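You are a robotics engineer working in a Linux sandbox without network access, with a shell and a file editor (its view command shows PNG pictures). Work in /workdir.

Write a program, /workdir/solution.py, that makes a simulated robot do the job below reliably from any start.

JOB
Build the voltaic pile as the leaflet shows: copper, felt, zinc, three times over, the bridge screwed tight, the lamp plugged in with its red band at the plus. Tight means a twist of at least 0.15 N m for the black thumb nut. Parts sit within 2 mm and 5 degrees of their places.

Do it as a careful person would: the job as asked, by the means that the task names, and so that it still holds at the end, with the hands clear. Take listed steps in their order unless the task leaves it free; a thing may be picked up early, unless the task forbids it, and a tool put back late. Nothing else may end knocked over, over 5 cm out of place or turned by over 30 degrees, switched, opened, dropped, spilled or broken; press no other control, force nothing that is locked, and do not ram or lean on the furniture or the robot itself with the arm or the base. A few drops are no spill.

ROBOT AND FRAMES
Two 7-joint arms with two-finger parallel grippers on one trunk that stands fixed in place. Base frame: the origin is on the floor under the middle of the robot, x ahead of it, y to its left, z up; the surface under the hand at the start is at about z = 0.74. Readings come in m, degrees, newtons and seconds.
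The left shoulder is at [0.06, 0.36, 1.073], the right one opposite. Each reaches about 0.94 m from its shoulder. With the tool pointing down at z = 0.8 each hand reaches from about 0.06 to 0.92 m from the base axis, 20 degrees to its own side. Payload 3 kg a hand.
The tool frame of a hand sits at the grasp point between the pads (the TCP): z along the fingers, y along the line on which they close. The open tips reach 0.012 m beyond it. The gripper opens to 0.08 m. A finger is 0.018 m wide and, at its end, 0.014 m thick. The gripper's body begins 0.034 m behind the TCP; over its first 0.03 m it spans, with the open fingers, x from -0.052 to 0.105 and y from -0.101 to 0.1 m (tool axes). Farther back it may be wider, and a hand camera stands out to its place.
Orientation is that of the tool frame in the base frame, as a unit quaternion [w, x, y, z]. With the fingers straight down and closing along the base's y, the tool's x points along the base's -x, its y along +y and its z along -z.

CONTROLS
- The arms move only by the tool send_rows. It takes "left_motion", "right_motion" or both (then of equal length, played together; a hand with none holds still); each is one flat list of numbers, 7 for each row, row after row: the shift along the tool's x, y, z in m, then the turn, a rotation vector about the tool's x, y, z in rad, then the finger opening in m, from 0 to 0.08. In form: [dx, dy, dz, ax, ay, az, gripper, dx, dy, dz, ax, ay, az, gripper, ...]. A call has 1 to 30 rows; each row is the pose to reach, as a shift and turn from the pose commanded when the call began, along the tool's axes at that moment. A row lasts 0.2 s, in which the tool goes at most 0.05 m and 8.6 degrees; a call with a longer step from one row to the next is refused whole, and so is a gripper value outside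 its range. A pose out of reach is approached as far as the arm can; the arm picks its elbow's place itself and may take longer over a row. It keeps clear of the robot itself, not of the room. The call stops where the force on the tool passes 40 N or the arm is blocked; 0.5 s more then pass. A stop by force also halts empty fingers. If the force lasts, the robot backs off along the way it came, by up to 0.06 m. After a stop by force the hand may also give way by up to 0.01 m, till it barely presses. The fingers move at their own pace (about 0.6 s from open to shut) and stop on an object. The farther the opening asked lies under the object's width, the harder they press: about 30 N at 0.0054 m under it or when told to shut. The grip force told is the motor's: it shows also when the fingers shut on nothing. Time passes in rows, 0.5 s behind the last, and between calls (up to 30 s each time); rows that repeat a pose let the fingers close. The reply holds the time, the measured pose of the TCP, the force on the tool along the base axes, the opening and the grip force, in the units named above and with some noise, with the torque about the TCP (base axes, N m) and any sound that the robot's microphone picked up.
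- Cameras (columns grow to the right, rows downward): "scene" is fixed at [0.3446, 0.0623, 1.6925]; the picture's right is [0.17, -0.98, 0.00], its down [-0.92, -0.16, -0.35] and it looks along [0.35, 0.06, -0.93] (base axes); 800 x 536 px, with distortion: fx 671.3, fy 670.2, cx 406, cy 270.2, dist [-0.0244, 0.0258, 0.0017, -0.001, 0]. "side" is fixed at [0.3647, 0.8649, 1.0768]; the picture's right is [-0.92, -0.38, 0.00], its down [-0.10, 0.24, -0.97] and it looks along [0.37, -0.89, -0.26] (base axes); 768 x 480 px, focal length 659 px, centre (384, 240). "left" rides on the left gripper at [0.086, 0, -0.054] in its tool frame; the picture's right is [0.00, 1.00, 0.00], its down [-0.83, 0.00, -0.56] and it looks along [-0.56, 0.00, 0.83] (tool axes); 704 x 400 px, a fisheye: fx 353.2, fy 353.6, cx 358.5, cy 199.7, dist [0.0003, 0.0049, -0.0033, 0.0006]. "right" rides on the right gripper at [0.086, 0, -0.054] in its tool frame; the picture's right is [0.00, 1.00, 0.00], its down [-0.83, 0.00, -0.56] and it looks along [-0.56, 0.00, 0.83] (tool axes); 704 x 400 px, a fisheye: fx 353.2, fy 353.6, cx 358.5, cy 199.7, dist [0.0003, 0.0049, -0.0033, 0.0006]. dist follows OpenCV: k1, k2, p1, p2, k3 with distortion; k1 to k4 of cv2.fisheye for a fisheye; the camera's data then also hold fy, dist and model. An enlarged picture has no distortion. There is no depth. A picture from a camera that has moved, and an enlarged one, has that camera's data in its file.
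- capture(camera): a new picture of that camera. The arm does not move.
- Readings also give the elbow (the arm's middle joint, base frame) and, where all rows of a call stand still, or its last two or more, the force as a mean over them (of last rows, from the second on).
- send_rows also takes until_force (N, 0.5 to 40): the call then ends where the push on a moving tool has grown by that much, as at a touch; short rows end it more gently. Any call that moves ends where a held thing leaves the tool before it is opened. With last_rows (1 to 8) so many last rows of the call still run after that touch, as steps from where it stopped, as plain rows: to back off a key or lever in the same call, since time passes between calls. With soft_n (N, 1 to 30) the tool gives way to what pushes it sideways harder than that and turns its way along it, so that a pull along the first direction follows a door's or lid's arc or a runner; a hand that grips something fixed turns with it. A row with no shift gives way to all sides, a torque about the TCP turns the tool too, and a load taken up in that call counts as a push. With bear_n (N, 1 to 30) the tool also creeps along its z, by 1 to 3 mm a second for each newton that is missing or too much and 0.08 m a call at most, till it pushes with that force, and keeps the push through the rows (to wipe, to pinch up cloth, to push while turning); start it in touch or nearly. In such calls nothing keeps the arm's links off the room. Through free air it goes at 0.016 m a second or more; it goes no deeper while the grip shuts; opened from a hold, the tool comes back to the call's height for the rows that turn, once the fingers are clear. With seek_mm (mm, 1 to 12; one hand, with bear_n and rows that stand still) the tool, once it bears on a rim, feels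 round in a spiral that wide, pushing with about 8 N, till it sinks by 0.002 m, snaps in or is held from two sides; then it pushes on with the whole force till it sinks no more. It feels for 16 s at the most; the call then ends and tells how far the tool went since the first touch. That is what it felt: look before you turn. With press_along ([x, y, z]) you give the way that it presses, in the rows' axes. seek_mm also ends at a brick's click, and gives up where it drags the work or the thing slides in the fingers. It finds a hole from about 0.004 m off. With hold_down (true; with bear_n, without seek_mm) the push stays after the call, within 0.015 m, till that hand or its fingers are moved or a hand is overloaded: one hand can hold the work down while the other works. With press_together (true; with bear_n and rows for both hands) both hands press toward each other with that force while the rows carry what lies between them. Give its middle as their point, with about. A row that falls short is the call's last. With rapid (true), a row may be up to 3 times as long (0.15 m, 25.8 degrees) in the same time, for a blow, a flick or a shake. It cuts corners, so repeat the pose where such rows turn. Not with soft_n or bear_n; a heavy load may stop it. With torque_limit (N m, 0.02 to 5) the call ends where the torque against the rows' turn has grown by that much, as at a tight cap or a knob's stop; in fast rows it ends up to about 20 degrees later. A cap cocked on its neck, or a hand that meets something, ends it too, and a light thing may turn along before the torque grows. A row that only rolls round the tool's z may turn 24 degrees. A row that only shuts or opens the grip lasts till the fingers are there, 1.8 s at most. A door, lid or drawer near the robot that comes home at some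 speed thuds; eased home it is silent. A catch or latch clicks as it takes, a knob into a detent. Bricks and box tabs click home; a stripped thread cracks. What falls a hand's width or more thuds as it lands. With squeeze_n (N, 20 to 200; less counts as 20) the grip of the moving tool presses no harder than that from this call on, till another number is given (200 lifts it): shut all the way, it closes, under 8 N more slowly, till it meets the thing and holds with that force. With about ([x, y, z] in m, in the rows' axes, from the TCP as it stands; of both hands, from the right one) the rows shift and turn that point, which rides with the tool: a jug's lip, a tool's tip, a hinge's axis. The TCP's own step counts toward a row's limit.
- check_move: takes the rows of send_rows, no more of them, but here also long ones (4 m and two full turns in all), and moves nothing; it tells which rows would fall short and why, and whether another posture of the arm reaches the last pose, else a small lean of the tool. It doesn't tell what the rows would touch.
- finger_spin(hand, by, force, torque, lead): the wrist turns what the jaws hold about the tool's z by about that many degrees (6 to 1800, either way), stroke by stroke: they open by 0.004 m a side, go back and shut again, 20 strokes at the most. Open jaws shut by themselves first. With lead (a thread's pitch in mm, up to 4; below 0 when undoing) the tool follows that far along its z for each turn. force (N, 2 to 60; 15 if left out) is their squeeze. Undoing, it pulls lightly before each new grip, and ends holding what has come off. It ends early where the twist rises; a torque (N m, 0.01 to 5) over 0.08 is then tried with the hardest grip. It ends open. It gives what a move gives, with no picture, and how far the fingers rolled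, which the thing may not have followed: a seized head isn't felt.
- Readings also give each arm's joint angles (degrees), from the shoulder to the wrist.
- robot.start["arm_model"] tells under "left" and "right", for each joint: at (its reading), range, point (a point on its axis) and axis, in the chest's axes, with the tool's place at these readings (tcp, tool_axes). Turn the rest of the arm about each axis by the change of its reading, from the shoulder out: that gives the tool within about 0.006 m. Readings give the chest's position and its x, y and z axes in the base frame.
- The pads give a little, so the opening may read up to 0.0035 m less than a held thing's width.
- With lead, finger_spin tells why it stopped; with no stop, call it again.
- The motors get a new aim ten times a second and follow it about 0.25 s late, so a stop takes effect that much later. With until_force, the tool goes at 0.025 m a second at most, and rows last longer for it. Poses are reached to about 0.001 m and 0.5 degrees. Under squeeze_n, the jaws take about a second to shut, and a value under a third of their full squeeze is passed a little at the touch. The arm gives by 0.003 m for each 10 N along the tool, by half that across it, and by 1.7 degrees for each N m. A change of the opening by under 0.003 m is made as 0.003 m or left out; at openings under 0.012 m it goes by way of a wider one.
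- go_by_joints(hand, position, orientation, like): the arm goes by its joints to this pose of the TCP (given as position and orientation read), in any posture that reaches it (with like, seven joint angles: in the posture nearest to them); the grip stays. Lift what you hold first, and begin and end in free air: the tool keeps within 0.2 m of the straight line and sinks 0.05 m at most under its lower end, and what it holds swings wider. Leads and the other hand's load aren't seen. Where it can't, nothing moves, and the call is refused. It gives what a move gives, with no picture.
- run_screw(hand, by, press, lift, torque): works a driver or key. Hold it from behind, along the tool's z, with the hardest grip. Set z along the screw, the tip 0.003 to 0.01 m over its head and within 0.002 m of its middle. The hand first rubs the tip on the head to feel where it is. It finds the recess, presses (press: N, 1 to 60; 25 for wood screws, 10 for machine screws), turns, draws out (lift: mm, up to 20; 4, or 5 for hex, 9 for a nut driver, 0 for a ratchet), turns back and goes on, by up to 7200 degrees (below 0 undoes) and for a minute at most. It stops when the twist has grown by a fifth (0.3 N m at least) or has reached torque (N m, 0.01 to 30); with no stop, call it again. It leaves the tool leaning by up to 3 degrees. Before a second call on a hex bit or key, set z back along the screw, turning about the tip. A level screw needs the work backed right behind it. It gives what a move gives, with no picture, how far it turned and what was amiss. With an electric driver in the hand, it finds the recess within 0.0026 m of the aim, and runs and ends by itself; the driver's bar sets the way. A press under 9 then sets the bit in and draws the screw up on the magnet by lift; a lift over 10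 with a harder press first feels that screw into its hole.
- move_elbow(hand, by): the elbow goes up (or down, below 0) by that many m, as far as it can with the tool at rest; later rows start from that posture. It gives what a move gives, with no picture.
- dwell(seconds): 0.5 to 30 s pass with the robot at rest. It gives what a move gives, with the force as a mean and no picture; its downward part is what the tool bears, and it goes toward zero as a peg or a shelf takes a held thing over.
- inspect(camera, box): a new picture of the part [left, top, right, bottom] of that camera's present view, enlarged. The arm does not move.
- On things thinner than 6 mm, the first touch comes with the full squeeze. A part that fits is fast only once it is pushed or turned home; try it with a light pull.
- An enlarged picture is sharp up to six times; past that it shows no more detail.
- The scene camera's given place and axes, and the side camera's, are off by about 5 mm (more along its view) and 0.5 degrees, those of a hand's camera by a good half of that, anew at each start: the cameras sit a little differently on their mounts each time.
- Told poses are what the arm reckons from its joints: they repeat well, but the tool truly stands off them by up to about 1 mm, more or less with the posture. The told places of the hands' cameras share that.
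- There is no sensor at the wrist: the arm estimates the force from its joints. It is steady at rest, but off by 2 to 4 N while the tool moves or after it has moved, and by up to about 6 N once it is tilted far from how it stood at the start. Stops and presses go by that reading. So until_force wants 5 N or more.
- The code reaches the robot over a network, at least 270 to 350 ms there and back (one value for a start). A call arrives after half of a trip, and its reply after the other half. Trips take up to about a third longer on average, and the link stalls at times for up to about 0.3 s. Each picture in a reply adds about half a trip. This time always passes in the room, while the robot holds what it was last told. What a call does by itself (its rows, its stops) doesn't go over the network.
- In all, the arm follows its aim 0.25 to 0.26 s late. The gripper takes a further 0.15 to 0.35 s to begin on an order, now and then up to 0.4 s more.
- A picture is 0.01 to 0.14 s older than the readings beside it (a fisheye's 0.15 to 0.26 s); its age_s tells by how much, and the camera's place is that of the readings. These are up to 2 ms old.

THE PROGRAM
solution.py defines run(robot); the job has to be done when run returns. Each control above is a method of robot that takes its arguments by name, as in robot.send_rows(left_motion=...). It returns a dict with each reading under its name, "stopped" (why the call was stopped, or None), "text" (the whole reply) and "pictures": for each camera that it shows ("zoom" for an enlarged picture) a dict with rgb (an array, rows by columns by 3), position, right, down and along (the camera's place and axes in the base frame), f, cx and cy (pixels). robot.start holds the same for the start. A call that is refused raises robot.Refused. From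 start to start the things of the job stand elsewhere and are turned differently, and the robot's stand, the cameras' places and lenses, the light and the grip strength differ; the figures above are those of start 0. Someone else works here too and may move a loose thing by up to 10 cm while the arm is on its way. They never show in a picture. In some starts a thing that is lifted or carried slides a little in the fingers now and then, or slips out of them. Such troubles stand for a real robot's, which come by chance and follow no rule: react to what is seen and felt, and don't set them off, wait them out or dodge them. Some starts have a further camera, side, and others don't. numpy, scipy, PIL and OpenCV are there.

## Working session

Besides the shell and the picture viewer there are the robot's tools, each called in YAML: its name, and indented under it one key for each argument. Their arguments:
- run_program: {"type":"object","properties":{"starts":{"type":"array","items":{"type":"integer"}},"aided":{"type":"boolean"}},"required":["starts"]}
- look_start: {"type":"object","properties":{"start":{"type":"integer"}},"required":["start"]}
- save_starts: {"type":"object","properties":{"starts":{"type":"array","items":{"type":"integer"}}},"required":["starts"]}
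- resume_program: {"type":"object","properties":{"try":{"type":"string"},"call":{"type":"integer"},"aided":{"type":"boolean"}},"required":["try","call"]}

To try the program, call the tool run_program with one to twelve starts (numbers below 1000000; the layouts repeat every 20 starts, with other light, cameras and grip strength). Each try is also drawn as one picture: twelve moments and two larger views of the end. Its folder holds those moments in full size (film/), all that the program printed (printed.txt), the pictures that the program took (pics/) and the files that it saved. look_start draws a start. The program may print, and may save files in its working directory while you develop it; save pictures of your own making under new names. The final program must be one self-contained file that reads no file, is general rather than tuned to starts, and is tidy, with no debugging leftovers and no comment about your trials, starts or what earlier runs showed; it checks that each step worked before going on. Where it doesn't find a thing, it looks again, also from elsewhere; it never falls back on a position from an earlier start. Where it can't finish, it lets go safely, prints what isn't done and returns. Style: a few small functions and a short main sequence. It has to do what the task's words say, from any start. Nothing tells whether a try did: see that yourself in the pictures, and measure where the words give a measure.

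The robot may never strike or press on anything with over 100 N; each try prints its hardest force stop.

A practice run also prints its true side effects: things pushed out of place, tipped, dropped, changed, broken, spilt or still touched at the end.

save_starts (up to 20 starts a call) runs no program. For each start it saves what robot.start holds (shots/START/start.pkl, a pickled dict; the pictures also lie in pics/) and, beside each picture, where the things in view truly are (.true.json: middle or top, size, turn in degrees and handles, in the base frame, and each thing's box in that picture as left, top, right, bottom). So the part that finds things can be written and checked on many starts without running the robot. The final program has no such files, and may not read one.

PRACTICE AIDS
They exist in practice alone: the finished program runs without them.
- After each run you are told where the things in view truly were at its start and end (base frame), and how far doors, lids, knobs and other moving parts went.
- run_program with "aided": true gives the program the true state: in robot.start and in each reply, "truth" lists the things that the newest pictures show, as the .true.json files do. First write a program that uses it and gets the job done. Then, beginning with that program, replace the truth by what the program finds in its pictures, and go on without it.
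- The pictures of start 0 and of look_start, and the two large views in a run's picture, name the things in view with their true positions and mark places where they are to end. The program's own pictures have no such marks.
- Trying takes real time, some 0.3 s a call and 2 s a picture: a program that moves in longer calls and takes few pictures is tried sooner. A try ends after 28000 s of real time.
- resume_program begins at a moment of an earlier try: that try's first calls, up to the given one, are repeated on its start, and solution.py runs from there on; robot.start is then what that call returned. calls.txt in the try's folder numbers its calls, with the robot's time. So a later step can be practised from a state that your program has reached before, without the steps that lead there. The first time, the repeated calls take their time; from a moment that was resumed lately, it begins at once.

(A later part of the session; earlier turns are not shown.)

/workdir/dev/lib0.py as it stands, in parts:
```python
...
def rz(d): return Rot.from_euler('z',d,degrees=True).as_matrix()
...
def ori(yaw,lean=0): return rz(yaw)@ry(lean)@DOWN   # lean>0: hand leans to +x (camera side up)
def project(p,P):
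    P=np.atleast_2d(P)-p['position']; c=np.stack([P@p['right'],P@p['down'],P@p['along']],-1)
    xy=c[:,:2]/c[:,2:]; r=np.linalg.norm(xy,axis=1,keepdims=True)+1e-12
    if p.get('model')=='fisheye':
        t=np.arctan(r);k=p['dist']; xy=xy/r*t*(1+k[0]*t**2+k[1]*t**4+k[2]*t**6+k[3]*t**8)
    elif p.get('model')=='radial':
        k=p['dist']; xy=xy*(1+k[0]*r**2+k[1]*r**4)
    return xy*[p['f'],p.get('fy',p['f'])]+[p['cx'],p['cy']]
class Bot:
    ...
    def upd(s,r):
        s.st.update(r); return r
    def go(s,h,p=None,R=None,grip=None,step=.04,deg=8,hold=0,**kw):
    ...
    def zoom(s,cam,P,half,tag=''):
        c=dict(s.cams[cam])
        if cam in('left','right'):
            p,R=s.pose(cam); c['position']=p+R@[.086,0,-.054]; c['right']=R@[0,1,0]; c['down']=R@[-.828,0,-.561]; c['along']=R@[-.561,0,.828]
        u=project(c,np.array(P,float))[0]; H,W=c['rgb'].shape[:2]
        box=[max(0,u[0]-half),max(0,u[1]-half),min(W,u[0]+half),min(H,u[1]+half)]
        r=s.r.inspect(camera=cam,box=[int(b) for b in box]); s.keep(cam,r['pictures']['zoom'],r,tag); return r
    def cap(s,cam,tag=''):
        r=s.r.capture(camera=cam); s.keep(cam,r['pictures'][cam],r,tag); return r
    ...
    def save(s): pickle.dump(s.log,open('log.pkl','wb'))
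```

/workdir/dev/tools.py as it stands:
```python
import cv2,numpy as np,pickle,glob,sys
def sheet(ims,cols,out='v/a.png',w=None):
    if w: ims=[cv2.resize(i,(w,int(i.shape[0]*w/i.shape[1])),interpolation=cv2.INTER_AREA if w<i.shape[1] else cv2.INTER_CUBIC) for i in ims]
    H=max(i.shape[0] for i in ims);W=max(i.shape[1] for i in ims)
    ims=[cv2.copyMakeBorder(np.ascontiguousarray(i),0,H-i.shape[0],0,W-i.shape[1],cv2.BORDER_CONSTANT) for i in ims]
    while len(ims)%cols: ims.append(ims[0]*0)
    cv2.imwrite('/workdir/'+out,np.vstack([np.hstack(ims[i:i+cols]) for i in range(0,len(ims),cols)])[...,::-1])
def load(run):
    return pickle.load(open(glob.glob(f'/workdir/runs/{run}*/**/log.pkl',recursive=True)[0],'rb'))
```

View /workdir/v/a.png

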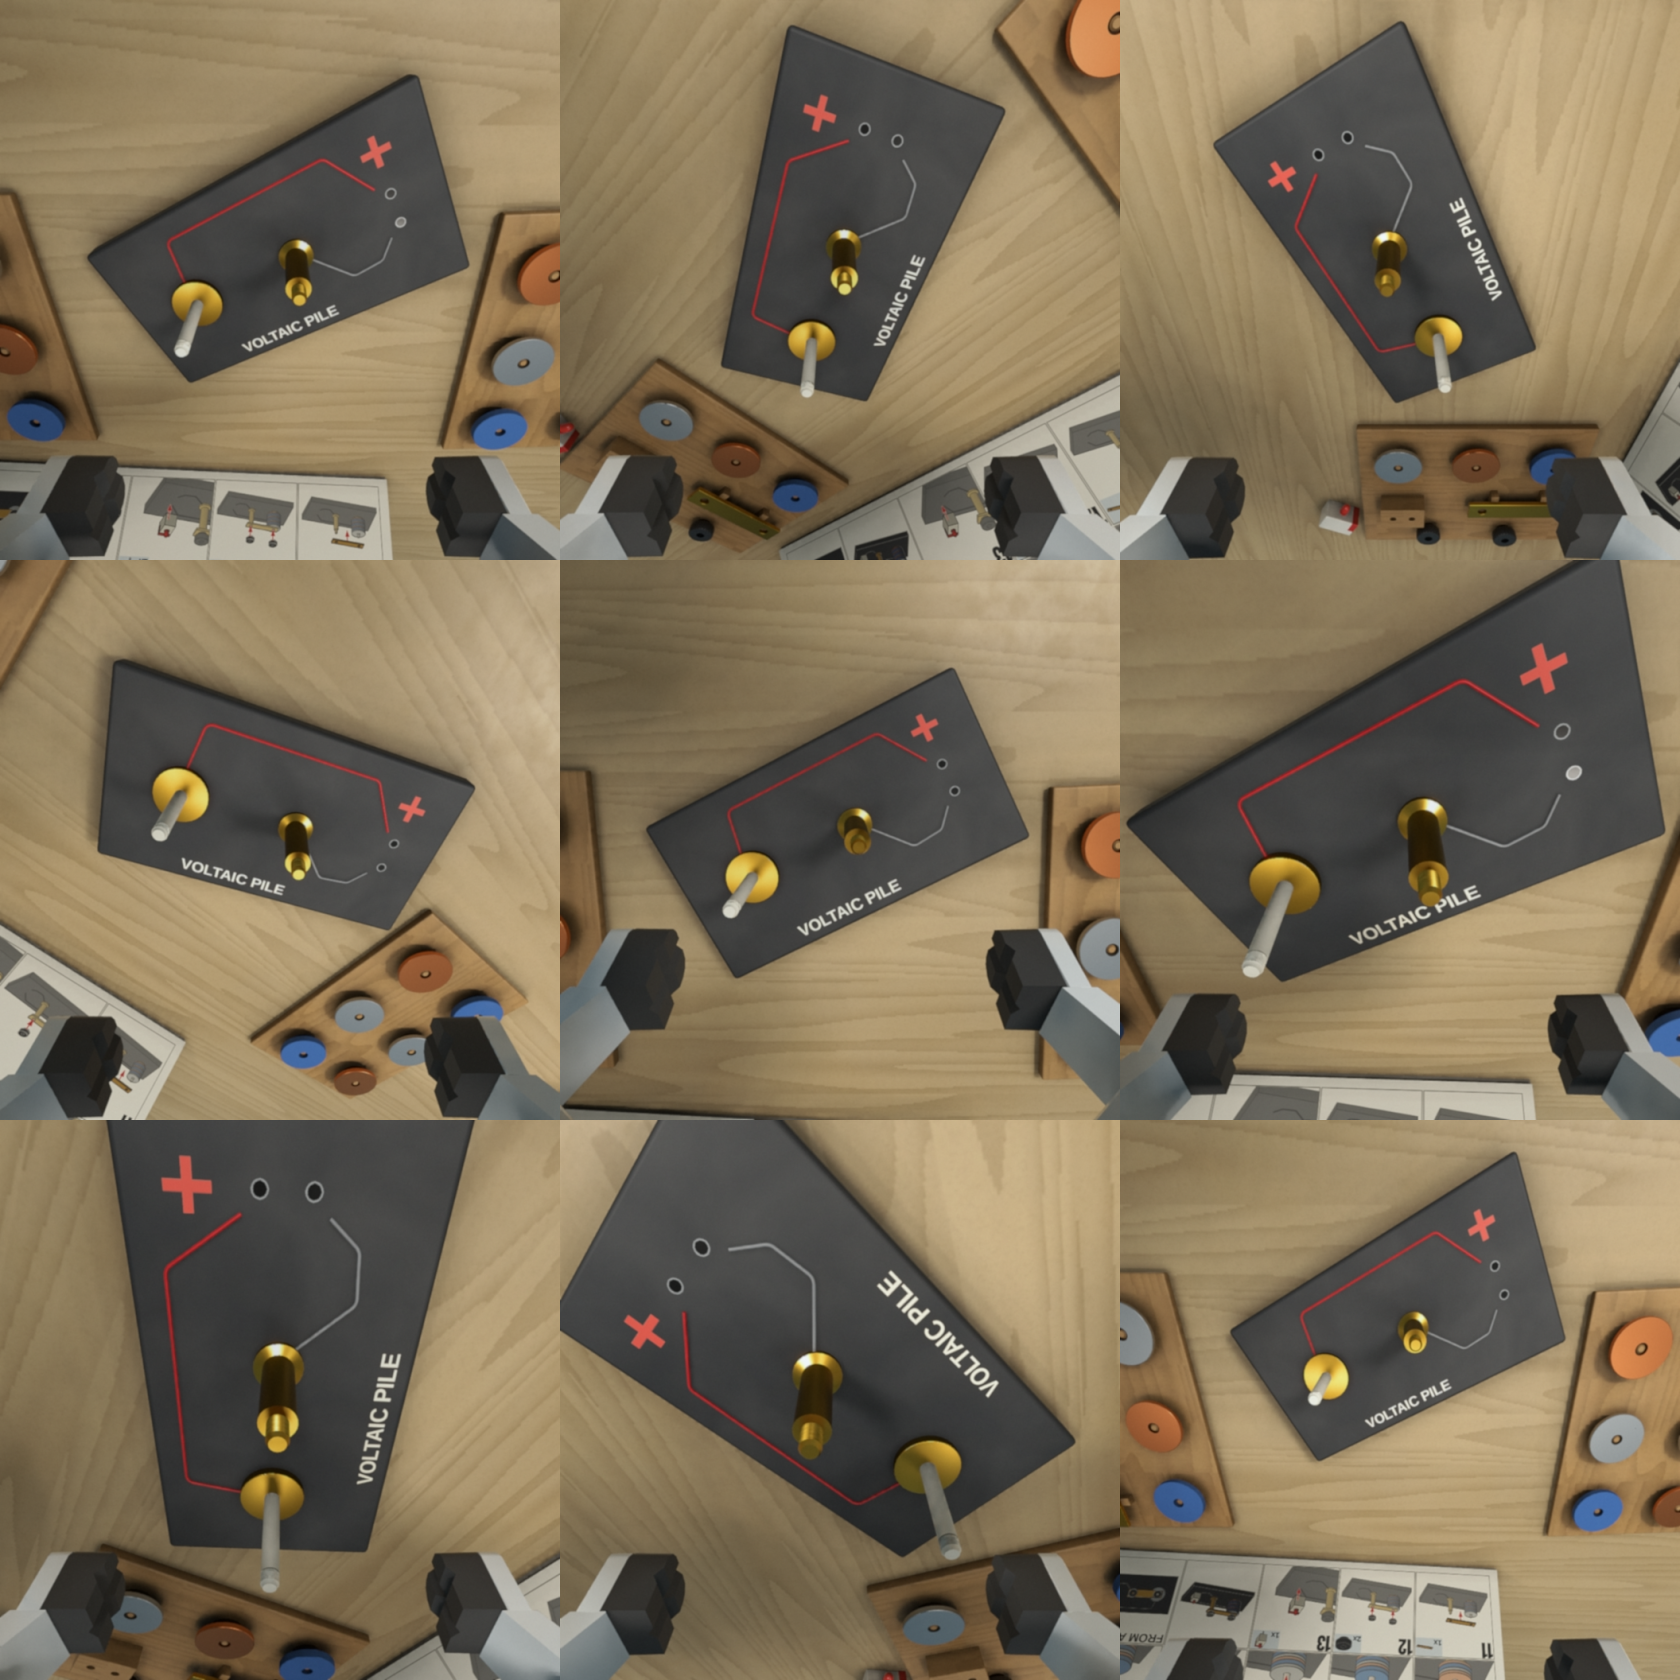

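```bash
cd /workdir/dev; cat >> tools.py <<'E'
from lib0 import project,rz,ry,Rot
def ortho(pic,O,R,xr,yr,res):
    xs=np.arange(xr[0],xr[1]+1e-9,res);ys=np.arange(yr[1],yr[0]-1e-9,-res)
    X,Y=np.meshgrid(xs,ys);P=np.array(O)+np.stack([X,Y,0*X],-1).reshape(-1,3)@R.T
    u=project(pic,P).reshape(*X.shape,2).astype('f4')
    return cv2.remap(pic['rgb'],u[...,0],u[...,1],cv2.INTER_CUBIC)
def grid(im,xr,yr,res,step=.01):
    im=im.copy()
    for x in np.arange(np.ceil(xr[0]/step-1e-6)*step,xr[1],step):
        c=int(round((x-xr[0])/res)); im[::4,c]=(0,255,255); cv2.putText(im,'%d'%round(x*1e3),(c+1,10),0,.35,(0,255,0))
    for y in np.arange(np.ceil(yr[0]/step-1e-6)*step,yr[1],step):
        r=min(int(round((yr[1]-y)/res)),len(im)-1); im[r,::4]=(0,255,255); cv2.putText(im,'%d'%round(y*1e3),(0,r-1),0,.35,(0,255,0))
    return im
E
python3 -c "
from tools import *
L=load('003')
xr,yr,res=(-.12,.12),(-.07,.07),.0002
ims=[grid(ortho(L[i]['pic'],[.664,.131,.758],rz(117),xr,yr,res),xr,yr,res) for i in (9,11)]
sheet(ims,1)
"
```

```text
(no output)
```

View /workdir/v/a.png

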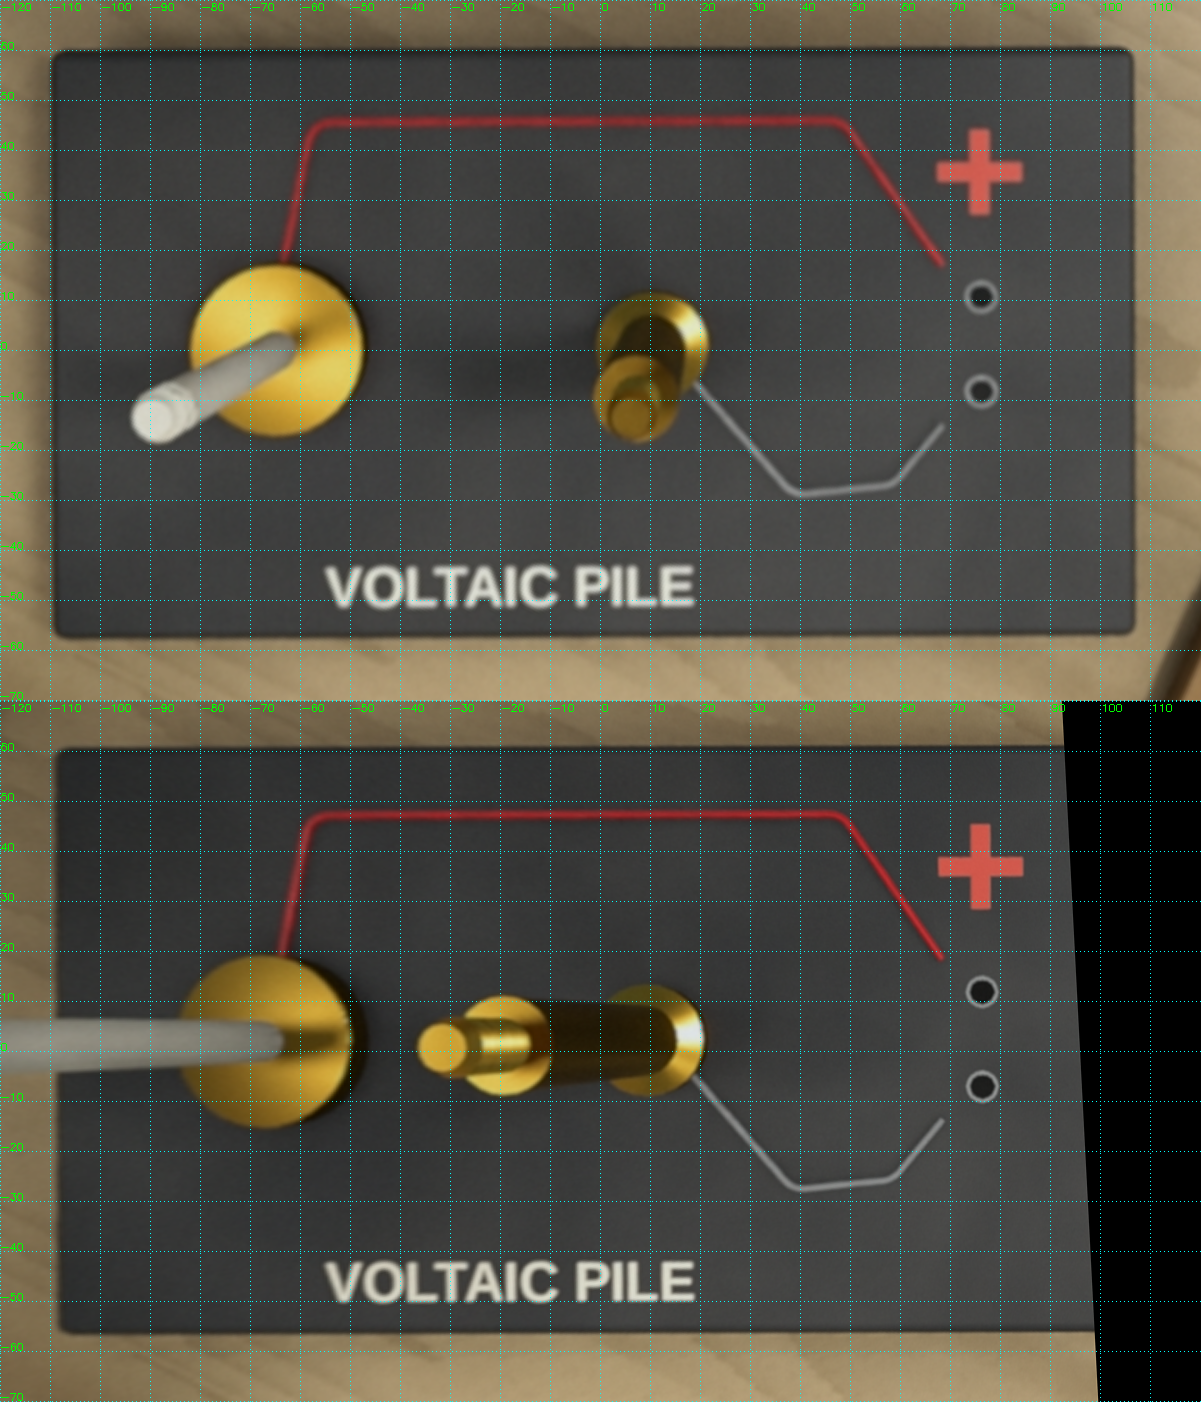

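```bash
cd /workdir/dev; python3 - <<'E'
import json,glob,collections
S=collections.defaultdict(collections.Counter)
for f in glob.glob('../shots/*/pics/*.true.json'):
    for t in json.load(open(f))['things']:
        S[t['name']][(tuple(t['size']),tuple(t['foot_top_z']))]+=1
        if 'leaflet' in t['name']: print(f[9:12],t['centre'],t['yaw'],end='; ')
print()
for k,v in S.items(): print(k,dict(v))
E
cat > vis0.py <<'E'
import numpy as np, cv2
from scipy.spatial.transform import Rotation as Rot
from scipy.optimize import least_squares
from scipy.ndimage import gaussian_filter1d
MM=1e-3
def pose(p=(0,0,0),R=np.eye(3)):
    T=np.eye(4);T[:3,:3]=R;T[:3,3]=p;return T
def step(v): return pose(v[:3],Rot.from_rotvec(v[3:6]).as_matrix())
def unit(v): return v/(np.linalg.norm(v,axis=-1,keepdims=True)+1e-12)
class View:
    def __init__(s,pic,fix=np.eye(4),off=0.):
        R=np.column_stack([pic['right'],pic['down'],pic['along']])
        s.told=pose(pic['position'],Rot.from_matrix(R).as_matrix()); s.T=s.told@fix
        s.f=np.array([pic['f'],pic.get('fy',pic['f'])]); s.c=np.array([pic['cx'],pic['cy']])+off
        s.model=pic.get('model'); s.k=pic.get('dist'); s.rgb=pic['rgb']; s.img=cv2.GaussianBlur(pic['rgb'].astype('f4'),(0,0),.7)
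    def project(s,P,T=None):
        T=s.T if T is None else T
        c=(P-T[:3,3])@T[:3,:3]; r=np.hypot(c[...,0],c[...,1])+1e-12
        if s.model=='fisheye':
            t=np.arctan2(r,c[...,2]); g=t*np.polyval([*s.k[::-1],1],t*t)/r
        else: g=1/np.maximum(c[...,2],1e-3)
        return c[...,:2]*g[...,None]*s.f+s.c
    def at(s,u):
        u=u.astype('f4'); return cv2.remap(s.img,u[...,0],u[...,1],cv2.INTER_CUBIC,borderMode=cv2.BORDER_REPLICATE)
LIGHT,RED,YEL,ANY=np.ones(3)/1.7,np.array([.8,-.4,-.4]),np.array([.6,.4,-.7]),np.zeros(3)
# row: P3 T3 N3 W3 r
def line(a,b,w=ANY,r=0,face=(0,0,0),n=None,gap=2):
    a,b=np.array(a,float),np.array(b,float); n=n or max(2,int(np.linalg.norm(b-a)/gap))
    P=a+(b-a)*((np.arange(n)+.5)/n)[:,None]
    return np.hstack([P*MM,np.tile([*unit(b-a),*face,*w,r*MM],(n,1))])
def rod(a,b,r,w,**k): return np.vstack([line(a,b,w,r,**k),line(b,a,w,r,**k)])
def ring(c,r,w=ANY,n=36,out=0,t=0):
    a=np.arange(n)*2*np.pi/n; e=np.column_stack([np.cos(a),np.sin(a),0*a]); T=np.column_stack([-e[:,1],e[:,0],0*a])
    return np.hstack([(np.array(c)+r*e)*MM,T,out*e,np.tile([*w,t*MM],(n,1))])
def place(m,T,eye):
    P=m[:,:3]@T[:3,:3].T+T[:3,3]; t=m[:,3:6]@T[:3,:3].T; v=unit(eye-P)
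    n=unit(np.cross(t,v))      # to the right of the tangent, seen from the camera: outward for a ccw outline
    return P+n*m[:,12:13],t,n,np.sum((m[:,6:9]@T[:3,:3].T)*v,1)>=0
def edges(view,m,T,reach,floor=3.):
    P,t,n,vis=place(m,T,view.T[:3,3])
    u=view.project(P); du=view.project(P+n*MM)-u; dt=unit(view.project(P+t*MM)-u)
    nn=np.column_stack([dt[:,1],-dt[:,0]]); sc=np.sum(nn*du,1); nn*=np.sign(sc)[:,None]; sc=np.abs(sc)
    L=int(np.ceil(2*max(reach*np.median(sc),1.5)))+2; s=np.arange(-L,L+1)*.5
    prof=sum(view.at(u[:,None]+s[:,None]*nn[:,None]+k*dt[:,None]) for k in(-1.5,0,1.5))/3
    g=-(np.roll(prof,-2,1)-np.roll(prof,2,1))[:,2:-2]/2; s=s[2:-2]; w=m[:,9:12]
    resp=np.where(w.any(1)[:,None],np.einsum('nsc,nc->ns',g,w),np.linalg.norm(g,axis=2))
    pk=(resp[:,1:-1]>=resp[:,:-2])&(resp[:,1:-1]>resp[:,2:])
    sc_=np.where(pk,resp[:,1:-1]*np.exp(-.5*(s[1:-1]/s[-1])**2*2),0); j=sc_.argmax(1)+1; i=np.arange(len(m))
    a,b,c=resp[i,j-1],resp[i,j],resp[i,j+1]; d=s[j]+.25*(a-c)/np.minimum(a-2*b+c,-1e-6)
    H,W=view.img.shape[:2]
    vis&=(u>4).all(1)&(u<[W-5,H-5]).all(1)
    ok=vis&(sc_.max(1)>0)&(b>floor)
    return ok,u+d[:,None]*nn,nn,sc,vis
def draw(view,m,T,z=1,crop=True,pad=25):
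    P,t,n,vis=place(m,T,view.T[:3,3]); u=view.project(P)[vis]
    H,W=view.rgb.shape[:2]
    x0,y0,x1,y1=(0,0,W,H) if not crop else (int(np.clip(u[:,0].min()-pad,0,W-20)),int(np.clip(u[:,1].min()-pad,0,H-20)),int(np.clip(u[:,0].max()+pad,20,W)),int(np.clip(u[:,1].max()+pad,20,H)))
    if z is None: z=560/max(x1-x0,y1-y0)
    im=cv2.resize(view.rgb[y0:y1,x0:x1],None,fx=z,fy=z,interpolation=cv2.INTER_CUBIC)
    for q in u: cv2.circle(im,tuple(((q-[x0,y0]+.5)*z*16-8).astype(int).tolist()),14,(0,255,0),-1,cv2.LINE_AA,4)
    return im
E
cat > ba1.py <<'E'
from tools import *
from vis0 import *
L=load('003')
V=[View(l['pic']) for l in L[5:15]]
s=1/.978
G=dict(rx0=-64.5,ry0=19,rx1=-58,ry1=46,rx2=51,ry2=46,rx3=72,ry3=17,wz=.7,px=80,py=35.5,pl=8.7,pw=2.1,sx=80,sy=9.5,sr=2.9,
 gx0=22,gy0=-9,gx1=41,gy1=-30.5,gx2=62,gy2=-29,gx3=72,gy3=-17,ax=-64,ar=17,az=4,bx=12,wr=4,ex=110,ey=60,ez=-1,
 ty0=-53,ty1=-45.2,tI1=-15,tI2=5,tL1=-35,tL2=8,tE=14,tT=-27,tP=-2,br=7)
names=list(G)
def model(g):
    M=[]
    def wire(pts,w,ns):
        for a,b,n in zip(pts,pts[1:],ns):
            a=np.array([*a,g['wz']]);b=np.array([*b,g['wz']]);e=unit(b-a)*3
            M.append(rod(a+e,b-e,.7,w,n=n))
    wire([(g['rx%d'%i],g['ry%d'%i]) for i in range(4)],RED,(10,40,14))
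    wire([(g['gx%d'%i],g['gy%d'%i]) for i in range(4)],LIGHT,(10,8,5))
    c=np.array([g['px'],g['py'],0])
    for k in range(4):
        R=rz(90*k);l,w=g['pl'],g['pw']
        for a,b in(((w+1,-w,0),(l-1,-w,0)),((l,-w+1,0),(l,w-1,0)),((l-1,w,0),(w+1,w,0))): M.append(line(c+R@a,c+R@b,RED,n=3))
    for y in(-1,1):
        M.append(ring((g['sx'],y*g['sy'],0),g['sr']+.4,LIGHT,16))
    M.append(ring((g['ax'],0,g['az']),g['ar'],YEL,40))
    M.append(rod((g['ax'],0,20),(g['ax'],0,50),g['wr'],-YEL*.5+LIGHT*.5,n=14))
    M.append(rod((g['bx'],0,10),(g['bx'],0,45),g['br'],YEL,n=14))
    x,y,z=g['ex'],g['ey'],g['ez']
    for a,b in(((-x+8,-y),(x-8,-y)),((x,-y+8),(x,y-8)),((x-8,y),(-x+8,y)),((-x,y-8),(-x,-y+8))):
        o=-np.cross(unit(np.array([*b,0])-[*a,0]),[0,0,1])
        M.append(line((*a,z),(*b,z),-LIGHT,face=o,n=20))
    return np.vstack(M)
def unpack(x):
    fix=step(x[:6]*MM); T=pose([.664+x[6]*MM,.131+x[7]*MM,.755+x[8]*MM],rz(117+x[9]*.057)); g=dict(zip(names,x[10:10+len(names)]))
    D=x[10+len(names):].reshape(-1,3)
    return fix,T,g,D
x0=np.r_[np.zeros(10),list(G.values()),np.zeros(3*len(V))]; x=x0.copy()
pri=np.r_[np.ones(3)/3,np.ones(3)/6,np.ones(4)/20,np.ones(len(names))/3,np.ones(3*len(V))/.15]
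for reach in(4,3,2,1.5,1,.7,.7):
    fix,T,g,D=unpack(x); m=model(g); E=[]
    for v,d in zip(V,D):
        v.T=pose(d*MM)@v.told@fix; E.append(edges(v,m,T,reach))
    def res(x):
        fix,T,g,D=unpack(x); m=model(g); r=[]
        for v,d,(ok,q,nn,sc,vis) in zip(V,D,E):
            C=pose(d*MM)@v.told@fix
            r.append(np.sum((v.project(place(m[ok],T,C[:3,3])[0],C)-q[ok])*nn[ok],1))
        return np.concatenate(r+[(x-x0)*pri*.3])
    o=least_squares(res,x,loss='soft_l1' if reach>1.6 else 'cauchy',f_scale=max(.4,reach*.4),max_nfev=12); x=o.x
    print(reach,np.median(np.abs(o.fun)),len(o.fun))
fix,T,g,D=unpack(x); print(x[:10].round(2),{k:round(float(v),2) for k,v in g.items()}); print(D.round(2))
pickle.dump((fix,T,g,D),open('ba1.pkl','wb'))
sheet([draw(V[i],model(g),T,z=None) for i in(0,4,5,6,7,9)],3)
E
time python3 ba1.py
```

```text
4 0.38297892684042023 3465
3 0.30349297339441117 3824
2 0.25638929475779176 3830
1.5 0.20214048802464557 3789
1 0.18720975349296765 3742
0.7 0.1852679901529009 3697
0.7 0.18564847449488253 3707
[ 0.93  6.79 11.93  2.14  3.34 -1.98 -0.79  0.16 36.01  5.99] {'rx0': -50.82, 'ry0': 18.77, 'rx1': -46.88, 'ry1': 37.76, 'rx2': 42.04, 'ry2': 37.74, 'rx3': 56.81, 'ry3': 16.3, 'wz': 0.39, 'px': 65.26, 'py': 28.98, 'pl': 7.15, 'pw': 1.65, 'sx': 67.79, 'sy': 8.67, 'sr': 0.12, 'gx0': 20.5, 'gy0': -10.06, 'gx1': 33.67, 'gy1': -25.26, 'gx2': 50.45, 'gy2': -23.61, 'gx3': 56.78, 'gy3': -16.13, 'ax': -52.01, 'ar': 14.15, 'az': 3.37, 'bx': 11.45, 'wr': 3.44, 'ex': 92.2, 'ey': 50.18, 'ez': -2.19, 'ty0': -53.0, 'ty1': -45.2, 'tI1': -15.0, 'tI2': 5.0, 'tL1': -35.0, 'tL2': 8.0, 'tE': 14.0, 'tT': -27.0, 'tP': -2.0, 'br': 7.2}
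[[ 3.450e+00  1.500e-01 -1.000e-01]
 [ 2.520e+00 -2.250e+00  6.000e-02]
 [ 0.000e+00 -3.350e+00 -1.000e-01]
 [ 2.440e+00  2.790e+00  1.100e-01]
 [ 0.000e+00 -2.000e-02  3.210e+00]
 [-4.000e-02 -5.000e-02  1.285e+01]
 [-1.000e-02 -5.000e-02  1.280e+01]
 [ 2.000e-02  3.000e-02  1.248e+01]
 [-4.670e+00 -1.000e-01 -1.301e+01]
 [-4.310e+00  3.900e-01 -1.277e+01]]Traceback (most recent call last):
  File "<stdin>", line 5, in <module>
KeyError: 'size'

real	0m14.430s
user	0m21.505s
sys	0m0.207s
```

View /workdir/v/a.png

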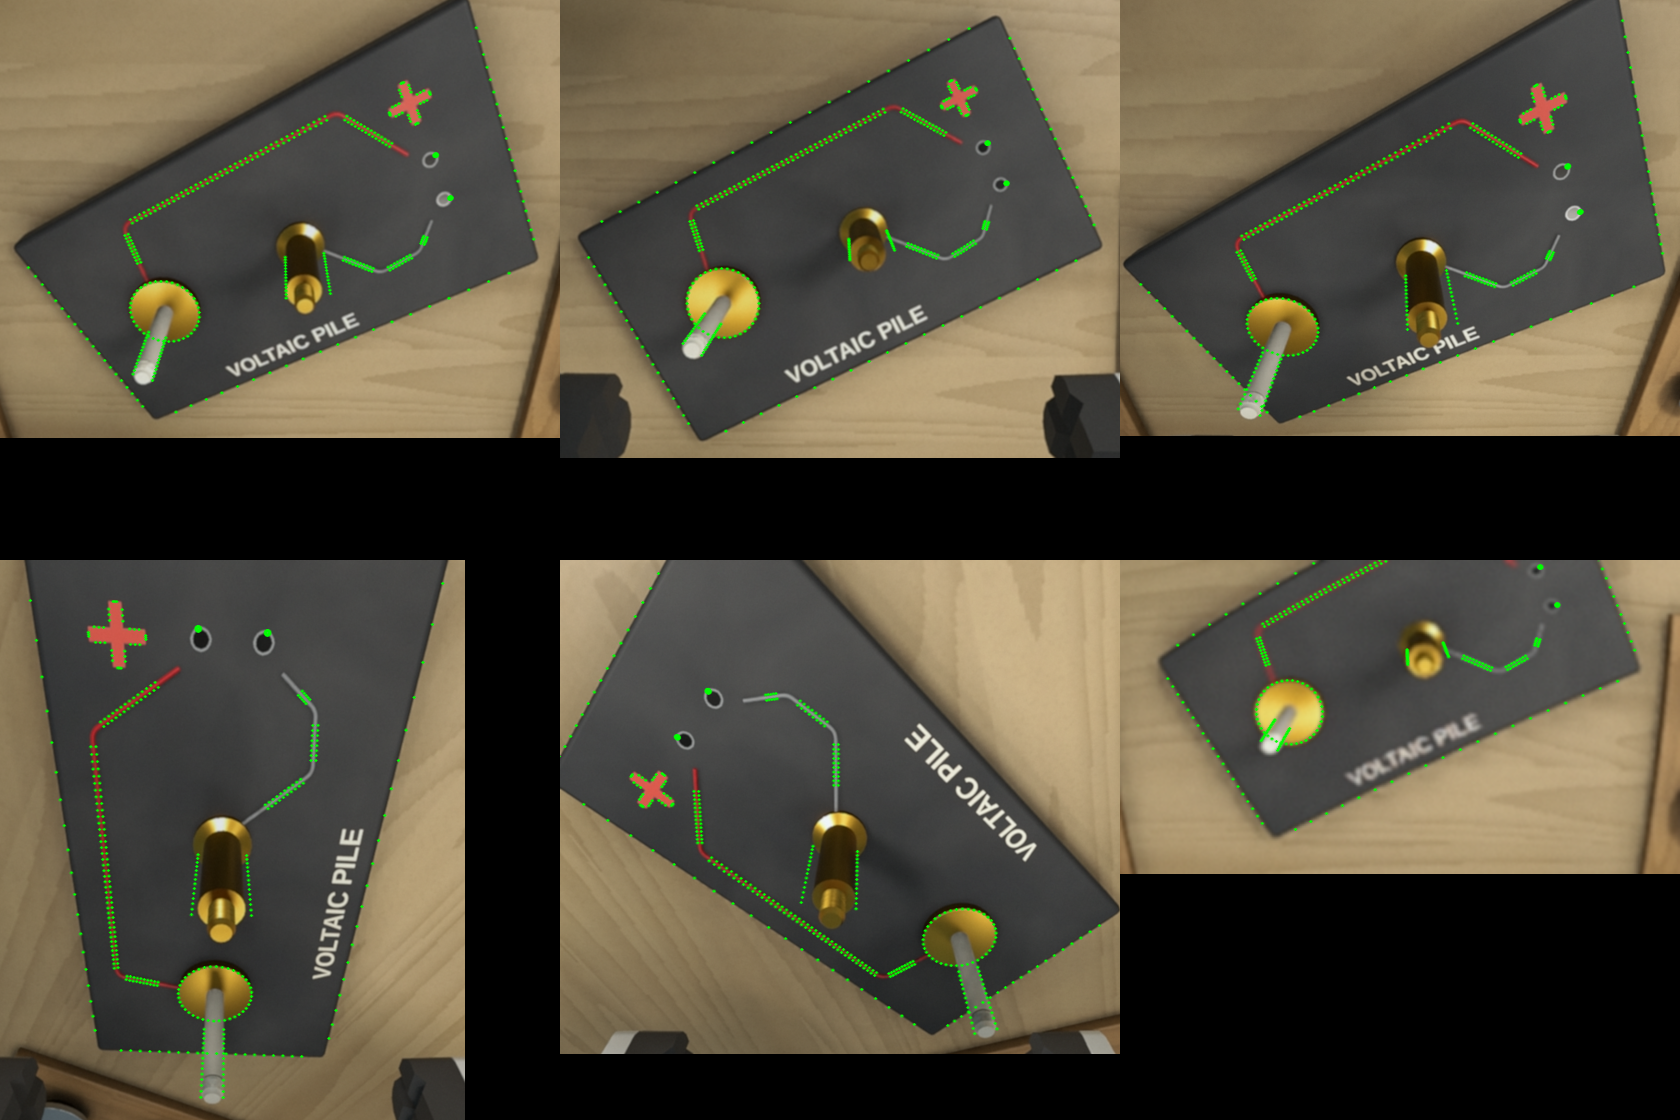

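```bash
cd /workdir/dev; python3 - <<'E'
import json,glob,collections
S=collections.defaultdict(collections.Counter)
for f in glob.glob('../shots/*/pics/*.true.json'):
    for t in json.load(open(f))['things']:
        S[t['name']][(tuple(t.get('size',())),tuple(t.get('foot_top_z',())))]+=1
        if 'leaflet' in t['name']: print(f[9:12],t['centre'],t['yaw'],end='; ')
print()
for k,v in S.items(): print(k,dict(v))
E
cat >> vis0.py <<'E'
def irls(res,x,x0,pri,scale,it=4):
    for k in range(it):
        r=res(x)
        if k==0 or len(x)<20: J=np.column_stack([(res(x+e*1e-2)-r)/1e-2 for e in np.eye(len(x))])
        w=1/(1+(r/scale)**2)/.5**2
        H=J.T@(J*w[:,None])+np.diag(pri**2)
        x=x-np.linalg.solve(H,J.T@(w*r)+pri**2*(x-x0))
    return x,res(x),np.sqrt(np.diag(np.linalg.inv(H)))
E
python3 - <<'E'
s=open('ba1.py').read()
s=s.replace("return np.concatenate(r+[(x-x0)*pri*.3])","return np.concatenate(r)")
s=s.replace("o=least_squares(res,x,loss='soft_l1' if reach>1.6 else 'cauchy',f_scale=max(.4,reach*.4),max_nfev=12); x=o.x","x,r,sd=irls(res,x,x0,pri,max(.4,reach*.6),6)")
s=s.replace("print(reach,np.median(np.abs(o.fun)),len(o.fun))","print(reach,np.median(np.abs(r)),len(r))")
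s=s.replace("px=80,py=35.5,pl=8.7,pw=2.1,sx=80,sy=9.5","px=79,py=35,pl=8.7,pw=2.1,sx=79,sy=9.5")
s=s.replace("x=x0.copy()","x=x0.copy(); np.set_printoptions(suppress=True)")
s=s.replace("for reach in(4,","pri[10+names.index('ez')]=3;pri[10+names.index('sr')]=10;pri[10+names.index('br')]=10\nfor reach in(4,")
s=s.replace("    M.append(rod((g['bx'],0,10),(g['bx'],0,45),g['br'],YEL,n=14))\n","    M.append(ring((g['bx'],0,g['bz']),g['fr'],YEL,24))\n").replace("br=7)","br=7,bz=1.5,fr=11)")
open('ba1.py','w').write(s)
E
time python3 ba1.py
```

```text
pile stand {((0.22, 0.12, 0.079), (0.74, 0.819)): 80}
copper disc {((0.043, 0.043, 0.004), (0.757, 0.761)): 240}
felt disc {((0.043, 0.043, 0.006), (0.757, 0.763)): 240}
zinc disc {((0.043, 0.043, 0.004), (0.757, 0.761)): 240}
brass bridge {((0.102, 0.022, 0.004), (0.757, 0.761)): 80}
black thumb nut {((0.025, 0.025, 0.014), (0.748, 0.762)): 160}
lamp plug {((0.021, 0.036, 0.047), (0.74, 0.761)): 56, ((0.021, 0.036, 0.047), (0.739, 0.771)): 8, ((0.021, 0.036, 0.047), (0.736, 0.776)): 4, ((0.021, 0.036, 0.047), (0.74, 0.762)): 4, ((0.021, 0.036, 0.047), (0.748, 0.769)): 4, ((0.021, 0.036, 0.047), (0.735, 0.772)): 4}
fittings board {((0.18, 0.22, 0.026), (0.74, 0.766)): 76}
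disc board {((0.15, 0.22, 0.02), (0.74, 0.76)): 76}
orange t-shirt {((), ()): 4}
4 0.3223544708388588 3464
3 0.22821943080594698 3822
2 0.22310500403958547 3809
1.5 0.21835695930461083 3803
1 0.2168936254652613 3774
0.7 0.2103397254233921 3759
0.7 0.2094437792561365 3760
[ 1.09  0.05 -2.87  1.5   2.96 -1.69 -0.86 -0.01  5.35  5.38] {'rx0': -61.15, 'ry0': 18.3, 'rx1': -55.64, 'ry1': 44.98, 'rx2': 50.05, 'ry2': 44.92, 'rx3': 70.18, 'ry3': 15.74, 'wz': 0.59, 'px': 77.64, 'py': 34.51, 'pl': 8.51, 'pw': 1.96, 'sx': 77.9, 'sy': 9.47, 'sr': 2.94, 'gx0': 21.93, 'gy0': -9.02, 'gx1': 40.11, 'gy1': -29.94, 'gx2': 60.02, 'gy2': -27.98, 'gx3': 70.36, 'gy3': -15.62, 'ax': -61.87, 'ar': 16.83, 'az': 4.01, 'bx': 12.04, 'wr': 4.09, 'ex': 109.65, 'ey': 59.68, 'ez': -2.56, 'ty0': -53.0, 'ty1': -45.2, 'tI1': -15.0, 'tI2': 5.0, 'tL1': -35.0, 'tL2': 8.0, 'tE': 14.0, 'tT': -27.0, 'tP': -2.0, 'br': 7.0, 'bz': 2.14, 'fr': 11.0}
[[-0.06 -0.   -0.07]
 [ 0.11 -0.06  0.02]
 [ 0.07  0.04 -0.02]
 [-0.02  0.24  0.11]
 [ 0.02 -0.07  0.02]
 [-0.19 -0.17  0.19]
 [-0.07  0.04 -0.  ]
 [ 0.04  0.02 -0.05]
 [-0.13 -0.25 -0.22]
 [ 0.23  0.21  0.02]]
real	0m2.388s
user	0m3.232s
sys	0m0.155s
```

```bash
cd /workdir; cat > dev/e2.py <<'E'
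def run(robot):
    b=Bot(robot)
    b.go('left',[.45,.5,1.05])
    S=np.array([.664,.131,.77]); h='right'
    for yaw,lean,z in [(0,0,.93),(90,0,.93),(170,0,.93),(90,30,.91),(45,0,.87)]:
        b.go(h,[*S[:2],z],ori(yaw,lean),hold=1); b.zoom(h,S,190,'stand')
    b.cap(h,'stand')
    for tag,P,half,views in [('disc',[.663,-.072,.76],70,[(0,0,.85),(100,0,.81),(60,25,.82)]),('felt',[.807,-.072,.76],70,[(0,0,.85),(60,0,.81)]),
        ('bridge',[.785,-.14,.76],140,[(0,0,.85),(90,0,.82),(-60,25,.84)]),('nut',[.695,-.187,.755],50,[(0,0,.85),(90,0,.80),(-30,25,.82),(90,-25,.83)]),
        ('holder',[.665,-.14,.76],80,[(0,0,.85),(90,0,.81),(-30,25,.82),(90,-43,.85)]),
        ('plug',[.599,-.166,.75],80,[(0,0,.85),(60,0,.81),(-60,0,.81),(150,0,.82),(-30,25,.82)])]:
        for yaw,lean,z in views:
            b.go(h,[*P[:2],max(z,.85)],ori(yaw,lean))
            b.go(h,[*P[:2],z],ori(yaw,lean),hold=1); b.zoom(h,P,half,tag)
        b.go(h,[*P[:2],.87],ori(yaw,0))
    print(b.st['right_joint angles'])
    T=np.array([.62,-.05,.86]);R=ori(20)
    def err(t):
        p,Q=b.pose(h); print(t,((p-T)*1e3).round(1),np.degrees(Rot.from_matrix(Q@R.T).as_rotvec()).round(1),b.st['right_ft_force'])
    for k in range(4): b.go(h,T,R); err('in')
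    for k in range(2): b.upd(robot.dwell(seconds=1)); err('dwell')
    for d in ([0,0,-.02],[0,0,-.005],[.0005,0,0],[0,.0005,0],[0,0,-.02],[0,0,.02]):
        T=T+d
        for k in range(3): b.go(h,T,R,step=.005); err(d)
    b.save()
E
cat dev/lib0.py dev/e2.py > solution.py
```

```text
(no output)
```

run_program:
  starts: [0]
  aided: true

```text
start 0: the program ran to its end; ended at 168 s after 105 calls; force stops 0; side effects: none; picture: runs/004_start0/film.png
truly, at the start (base frame, m): pile stand middle [0.664, 0.131, 0.78], turned 117.0 degrees; copper disc middle [0.812, 0.395, 0.759], turned -87.0 degrees; felt disc middle [0.669, 0.388, 0.76], turned -87.0 degrees; zinc disc middle [0.663, -0.072, 0.759], turned -90.0 degrees; copper disc middle [0.672, 0.312, 0.759], turned -87.0 degrees; felt disc middle [0.807, -0.072, 0.76], turned -90.0 degrees; zinc disc middle [0.744, 0.316, 0.759], turned -87.0 degrees; copper disc middle [0.735, -0.072, 0.759], turned -90.0 degrees; felt disc middle [0.816, 0.319, 0.76], turned -87.0 degrees; zinc disc middle [0.74, 0.392, 0.759], turned -87.0 degrees; brass bridge middle [0.785, -0.14, 0.759], turned 0.0 degrees; black thumb nut middle [0.778, -0.191, 0.755], turned 160.0 degrees; black thumb nut middle [0.695, -0.187, 0.755], turned -34.0 degrees; lamp plug middle [0.599, -0.166, 0.75], turned 176.0 degrees; fittings board middle [0.735, -0.125, 0.753], turned -90.0 degrees; disc board middle [0.742, 0.354, 0.75], turned -87.0 degrees
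truly, at the end (base frame, m): pile stand middle [0.664, 0.131, 0.78], turned 117.0 degrees; copper disc middle [0.812, 0.395, 0.759], turned -87.0 degrees; felt disc middle [0.669, 0.388, 0.76], turned -87.0 degrees; zinc disc middle [0.663, -0.072, 0.759], turned -90.0 degrees; copper disc middle [0.672, 0.312, 0.759], turned -87.0 degrees; felt disc middle [0.807, -0.072, 0.76], turned -90.0 degrees; zinc disc middle [0.744, 0.316, 0.759], turned -87.0 degrees; copper disc middle [0.735, -0.072, 0.759], turned -90.0 degrees; felt disc middle [0.816, 0.319, 0.76], turned -87.0 degrees; zinc disc middle [0.74, 0.392, 0.759], turned -87.0 degrees; brass bridge middle [0.785, -0.14, 0.759], turned 0.0 degrees; black thumb nut middle [0.778, -0.191, 0.755], turned 160.0 degrees; black thumb nut middle [0.695, -0.187, 0.755], turned -34.0 degrees; lamp plug middle [0.599, -0.166, 0.75], turned 176.0 degrees; fittings board middle [0.735, -0.125, 0.753], turned -90.0 degrees; voltaic pile leaflet middle [0.985, 0.023, 0.873], turned -94.0 degrees
[90.9, 80.1, -85.7, 116.0, 82.7, 81.9, 5.9]
in [ 0.9 -0.8 -0.8] [-0.2  0.1 -0.2] [-0.1, 0.8, -0.1]
in [-0.6  0.3  0.4] [-0.2 -0.   0.1] [-0.2, -0.2, -0.1]
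in [0.6 0.  0.2] [0.2 0.  0.2] [-0.6, 0.0, -0.4]
in [-0.5  0.1 -0.5] [0.2 0.  0.2] [-0.5, 0.2, -0.2]
dwell [-0.4  0.  -0.5] [0.2 0.  0.2] [-0.3, 0.1, -0.1]
dwell [-0.4  0.  -0.5] [0.2 0.  0.2] [-0.4, 0.1, 0.0]
[0, 0, -0.02] [ 0.3 -0.4  0.2] [-0.2 -0.4 -0.3] [-0.6, 0.5, -0.2]
[0, 0, -0.02] [0.  0.8 0.4] [0.2 0.2 0.1] [0.0, 1.1, -1.3]
[0, 0, -0.02] [-0.3 -0.1 -0.4] [-0.2  0.1 -0.3] [0.1, 0.9, -1.4]
[0, 0, -0.005] [-0.5 -0.2  0.2] [0.3 0.2 0.1] [-0.1, 0.9, -0.9]
[0, 0, -0.005] [ 0.7  0.2 -0.3] [-0.1 -0.4  0.3] [0.4, 0.4, -1.0]
[0, 0, -0.005] [-0.1 -0.1  0.4] [-0.2  0.1 -0.3] [0.2, 0.4, -1.3]
[0.0005, 0, 0] [-0.2  0.7 -0.5] [0.2 0.2 0. ] [0.2, 0.2, -0.4]
[0.0005, 0, 0] [ 0.2 -0.8 -0.5] [0.2 0.2 0. ] [0.1, -0.2, -0.7]
[0.0005, 0, 0] [-0.8  0.3  0.4] [-0.3 -0.4  0.1] [-0.8, 0.2, 0.3]
[0, 0.0005, 0] [ 0.4 -0.2  0.3] [0.1 0.2 0. ] [-0.8, 0.2, 0.4]
[0, 0.0005, 0] [ 0.5 -0.3  0.4] [0.1 0.1 0. ] [-0.8, 0.3, 0.5]
[0, 0.0005, 0] [ 0.4 -0.4 -0.7] [-0.2 -0.2 -0.4] [-0.7, 0.2, 0.3]
[0, 0, -0.02] [-0.9  0.4 -0.2] [-0.2 -0.   0.1] [-0.4, 0.1, 1.5]
[0, 0, -0.02] [0.  0.8 0.1] [0.3 0.1 0.1] [-0.1, 0.3, 1.1]
[0, 0, -0.02] [ 0.4 -0.6  0. ] [-0.2 -0.2 -0.3] [0.3, 0.4, 1.1]
[0, 0, 0.02] [-0.3  0.3  0.5] [-0.2 -0.   0.1] [-1.3, 0.0, -2.0]
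[0, 0, 0.02] [-0.3  0.3  0.2] [0.3 0.1 0.1] [-1.3, 0.3, -1.1]
[0, 0, 0.02] [ 0.7 -1.2 -0.3] [-0.1 -0.  -0.3] [-0.9, 0.8, -0.6]
```

```bash
cd /workdir/dev; python3 -c "
from tools import *
L=load('004')
print([(i,l['tag']) for i,l in enumerate(L)])
sheet([l['pic']['rgb'] for l in L[6:]],5,w=380)
"
```

```text
[(0, 'stand'), (1, 'stand'), (2, 'stand'), (3, 'stand'), (4, 'stand'), (5, 'stand'), (6, 'disc'), (7, 'disc'), (8, 'disc'), (9, 'felt'), (10, 'felt'), (11, 'bridge'), (12, 'bridge'), (13, 'bridge'), (14, 'nut'), (15, 'nut'), (16, 'nut'), (17, 'nut'), (18, 'holder'), (19, 'holder'), (20, 'holder'), (21, 'holder'), (22, 'plug'), (23, 'plug'), (24, 'plug'), (25, 'plug'), (26, 'plug')]
```

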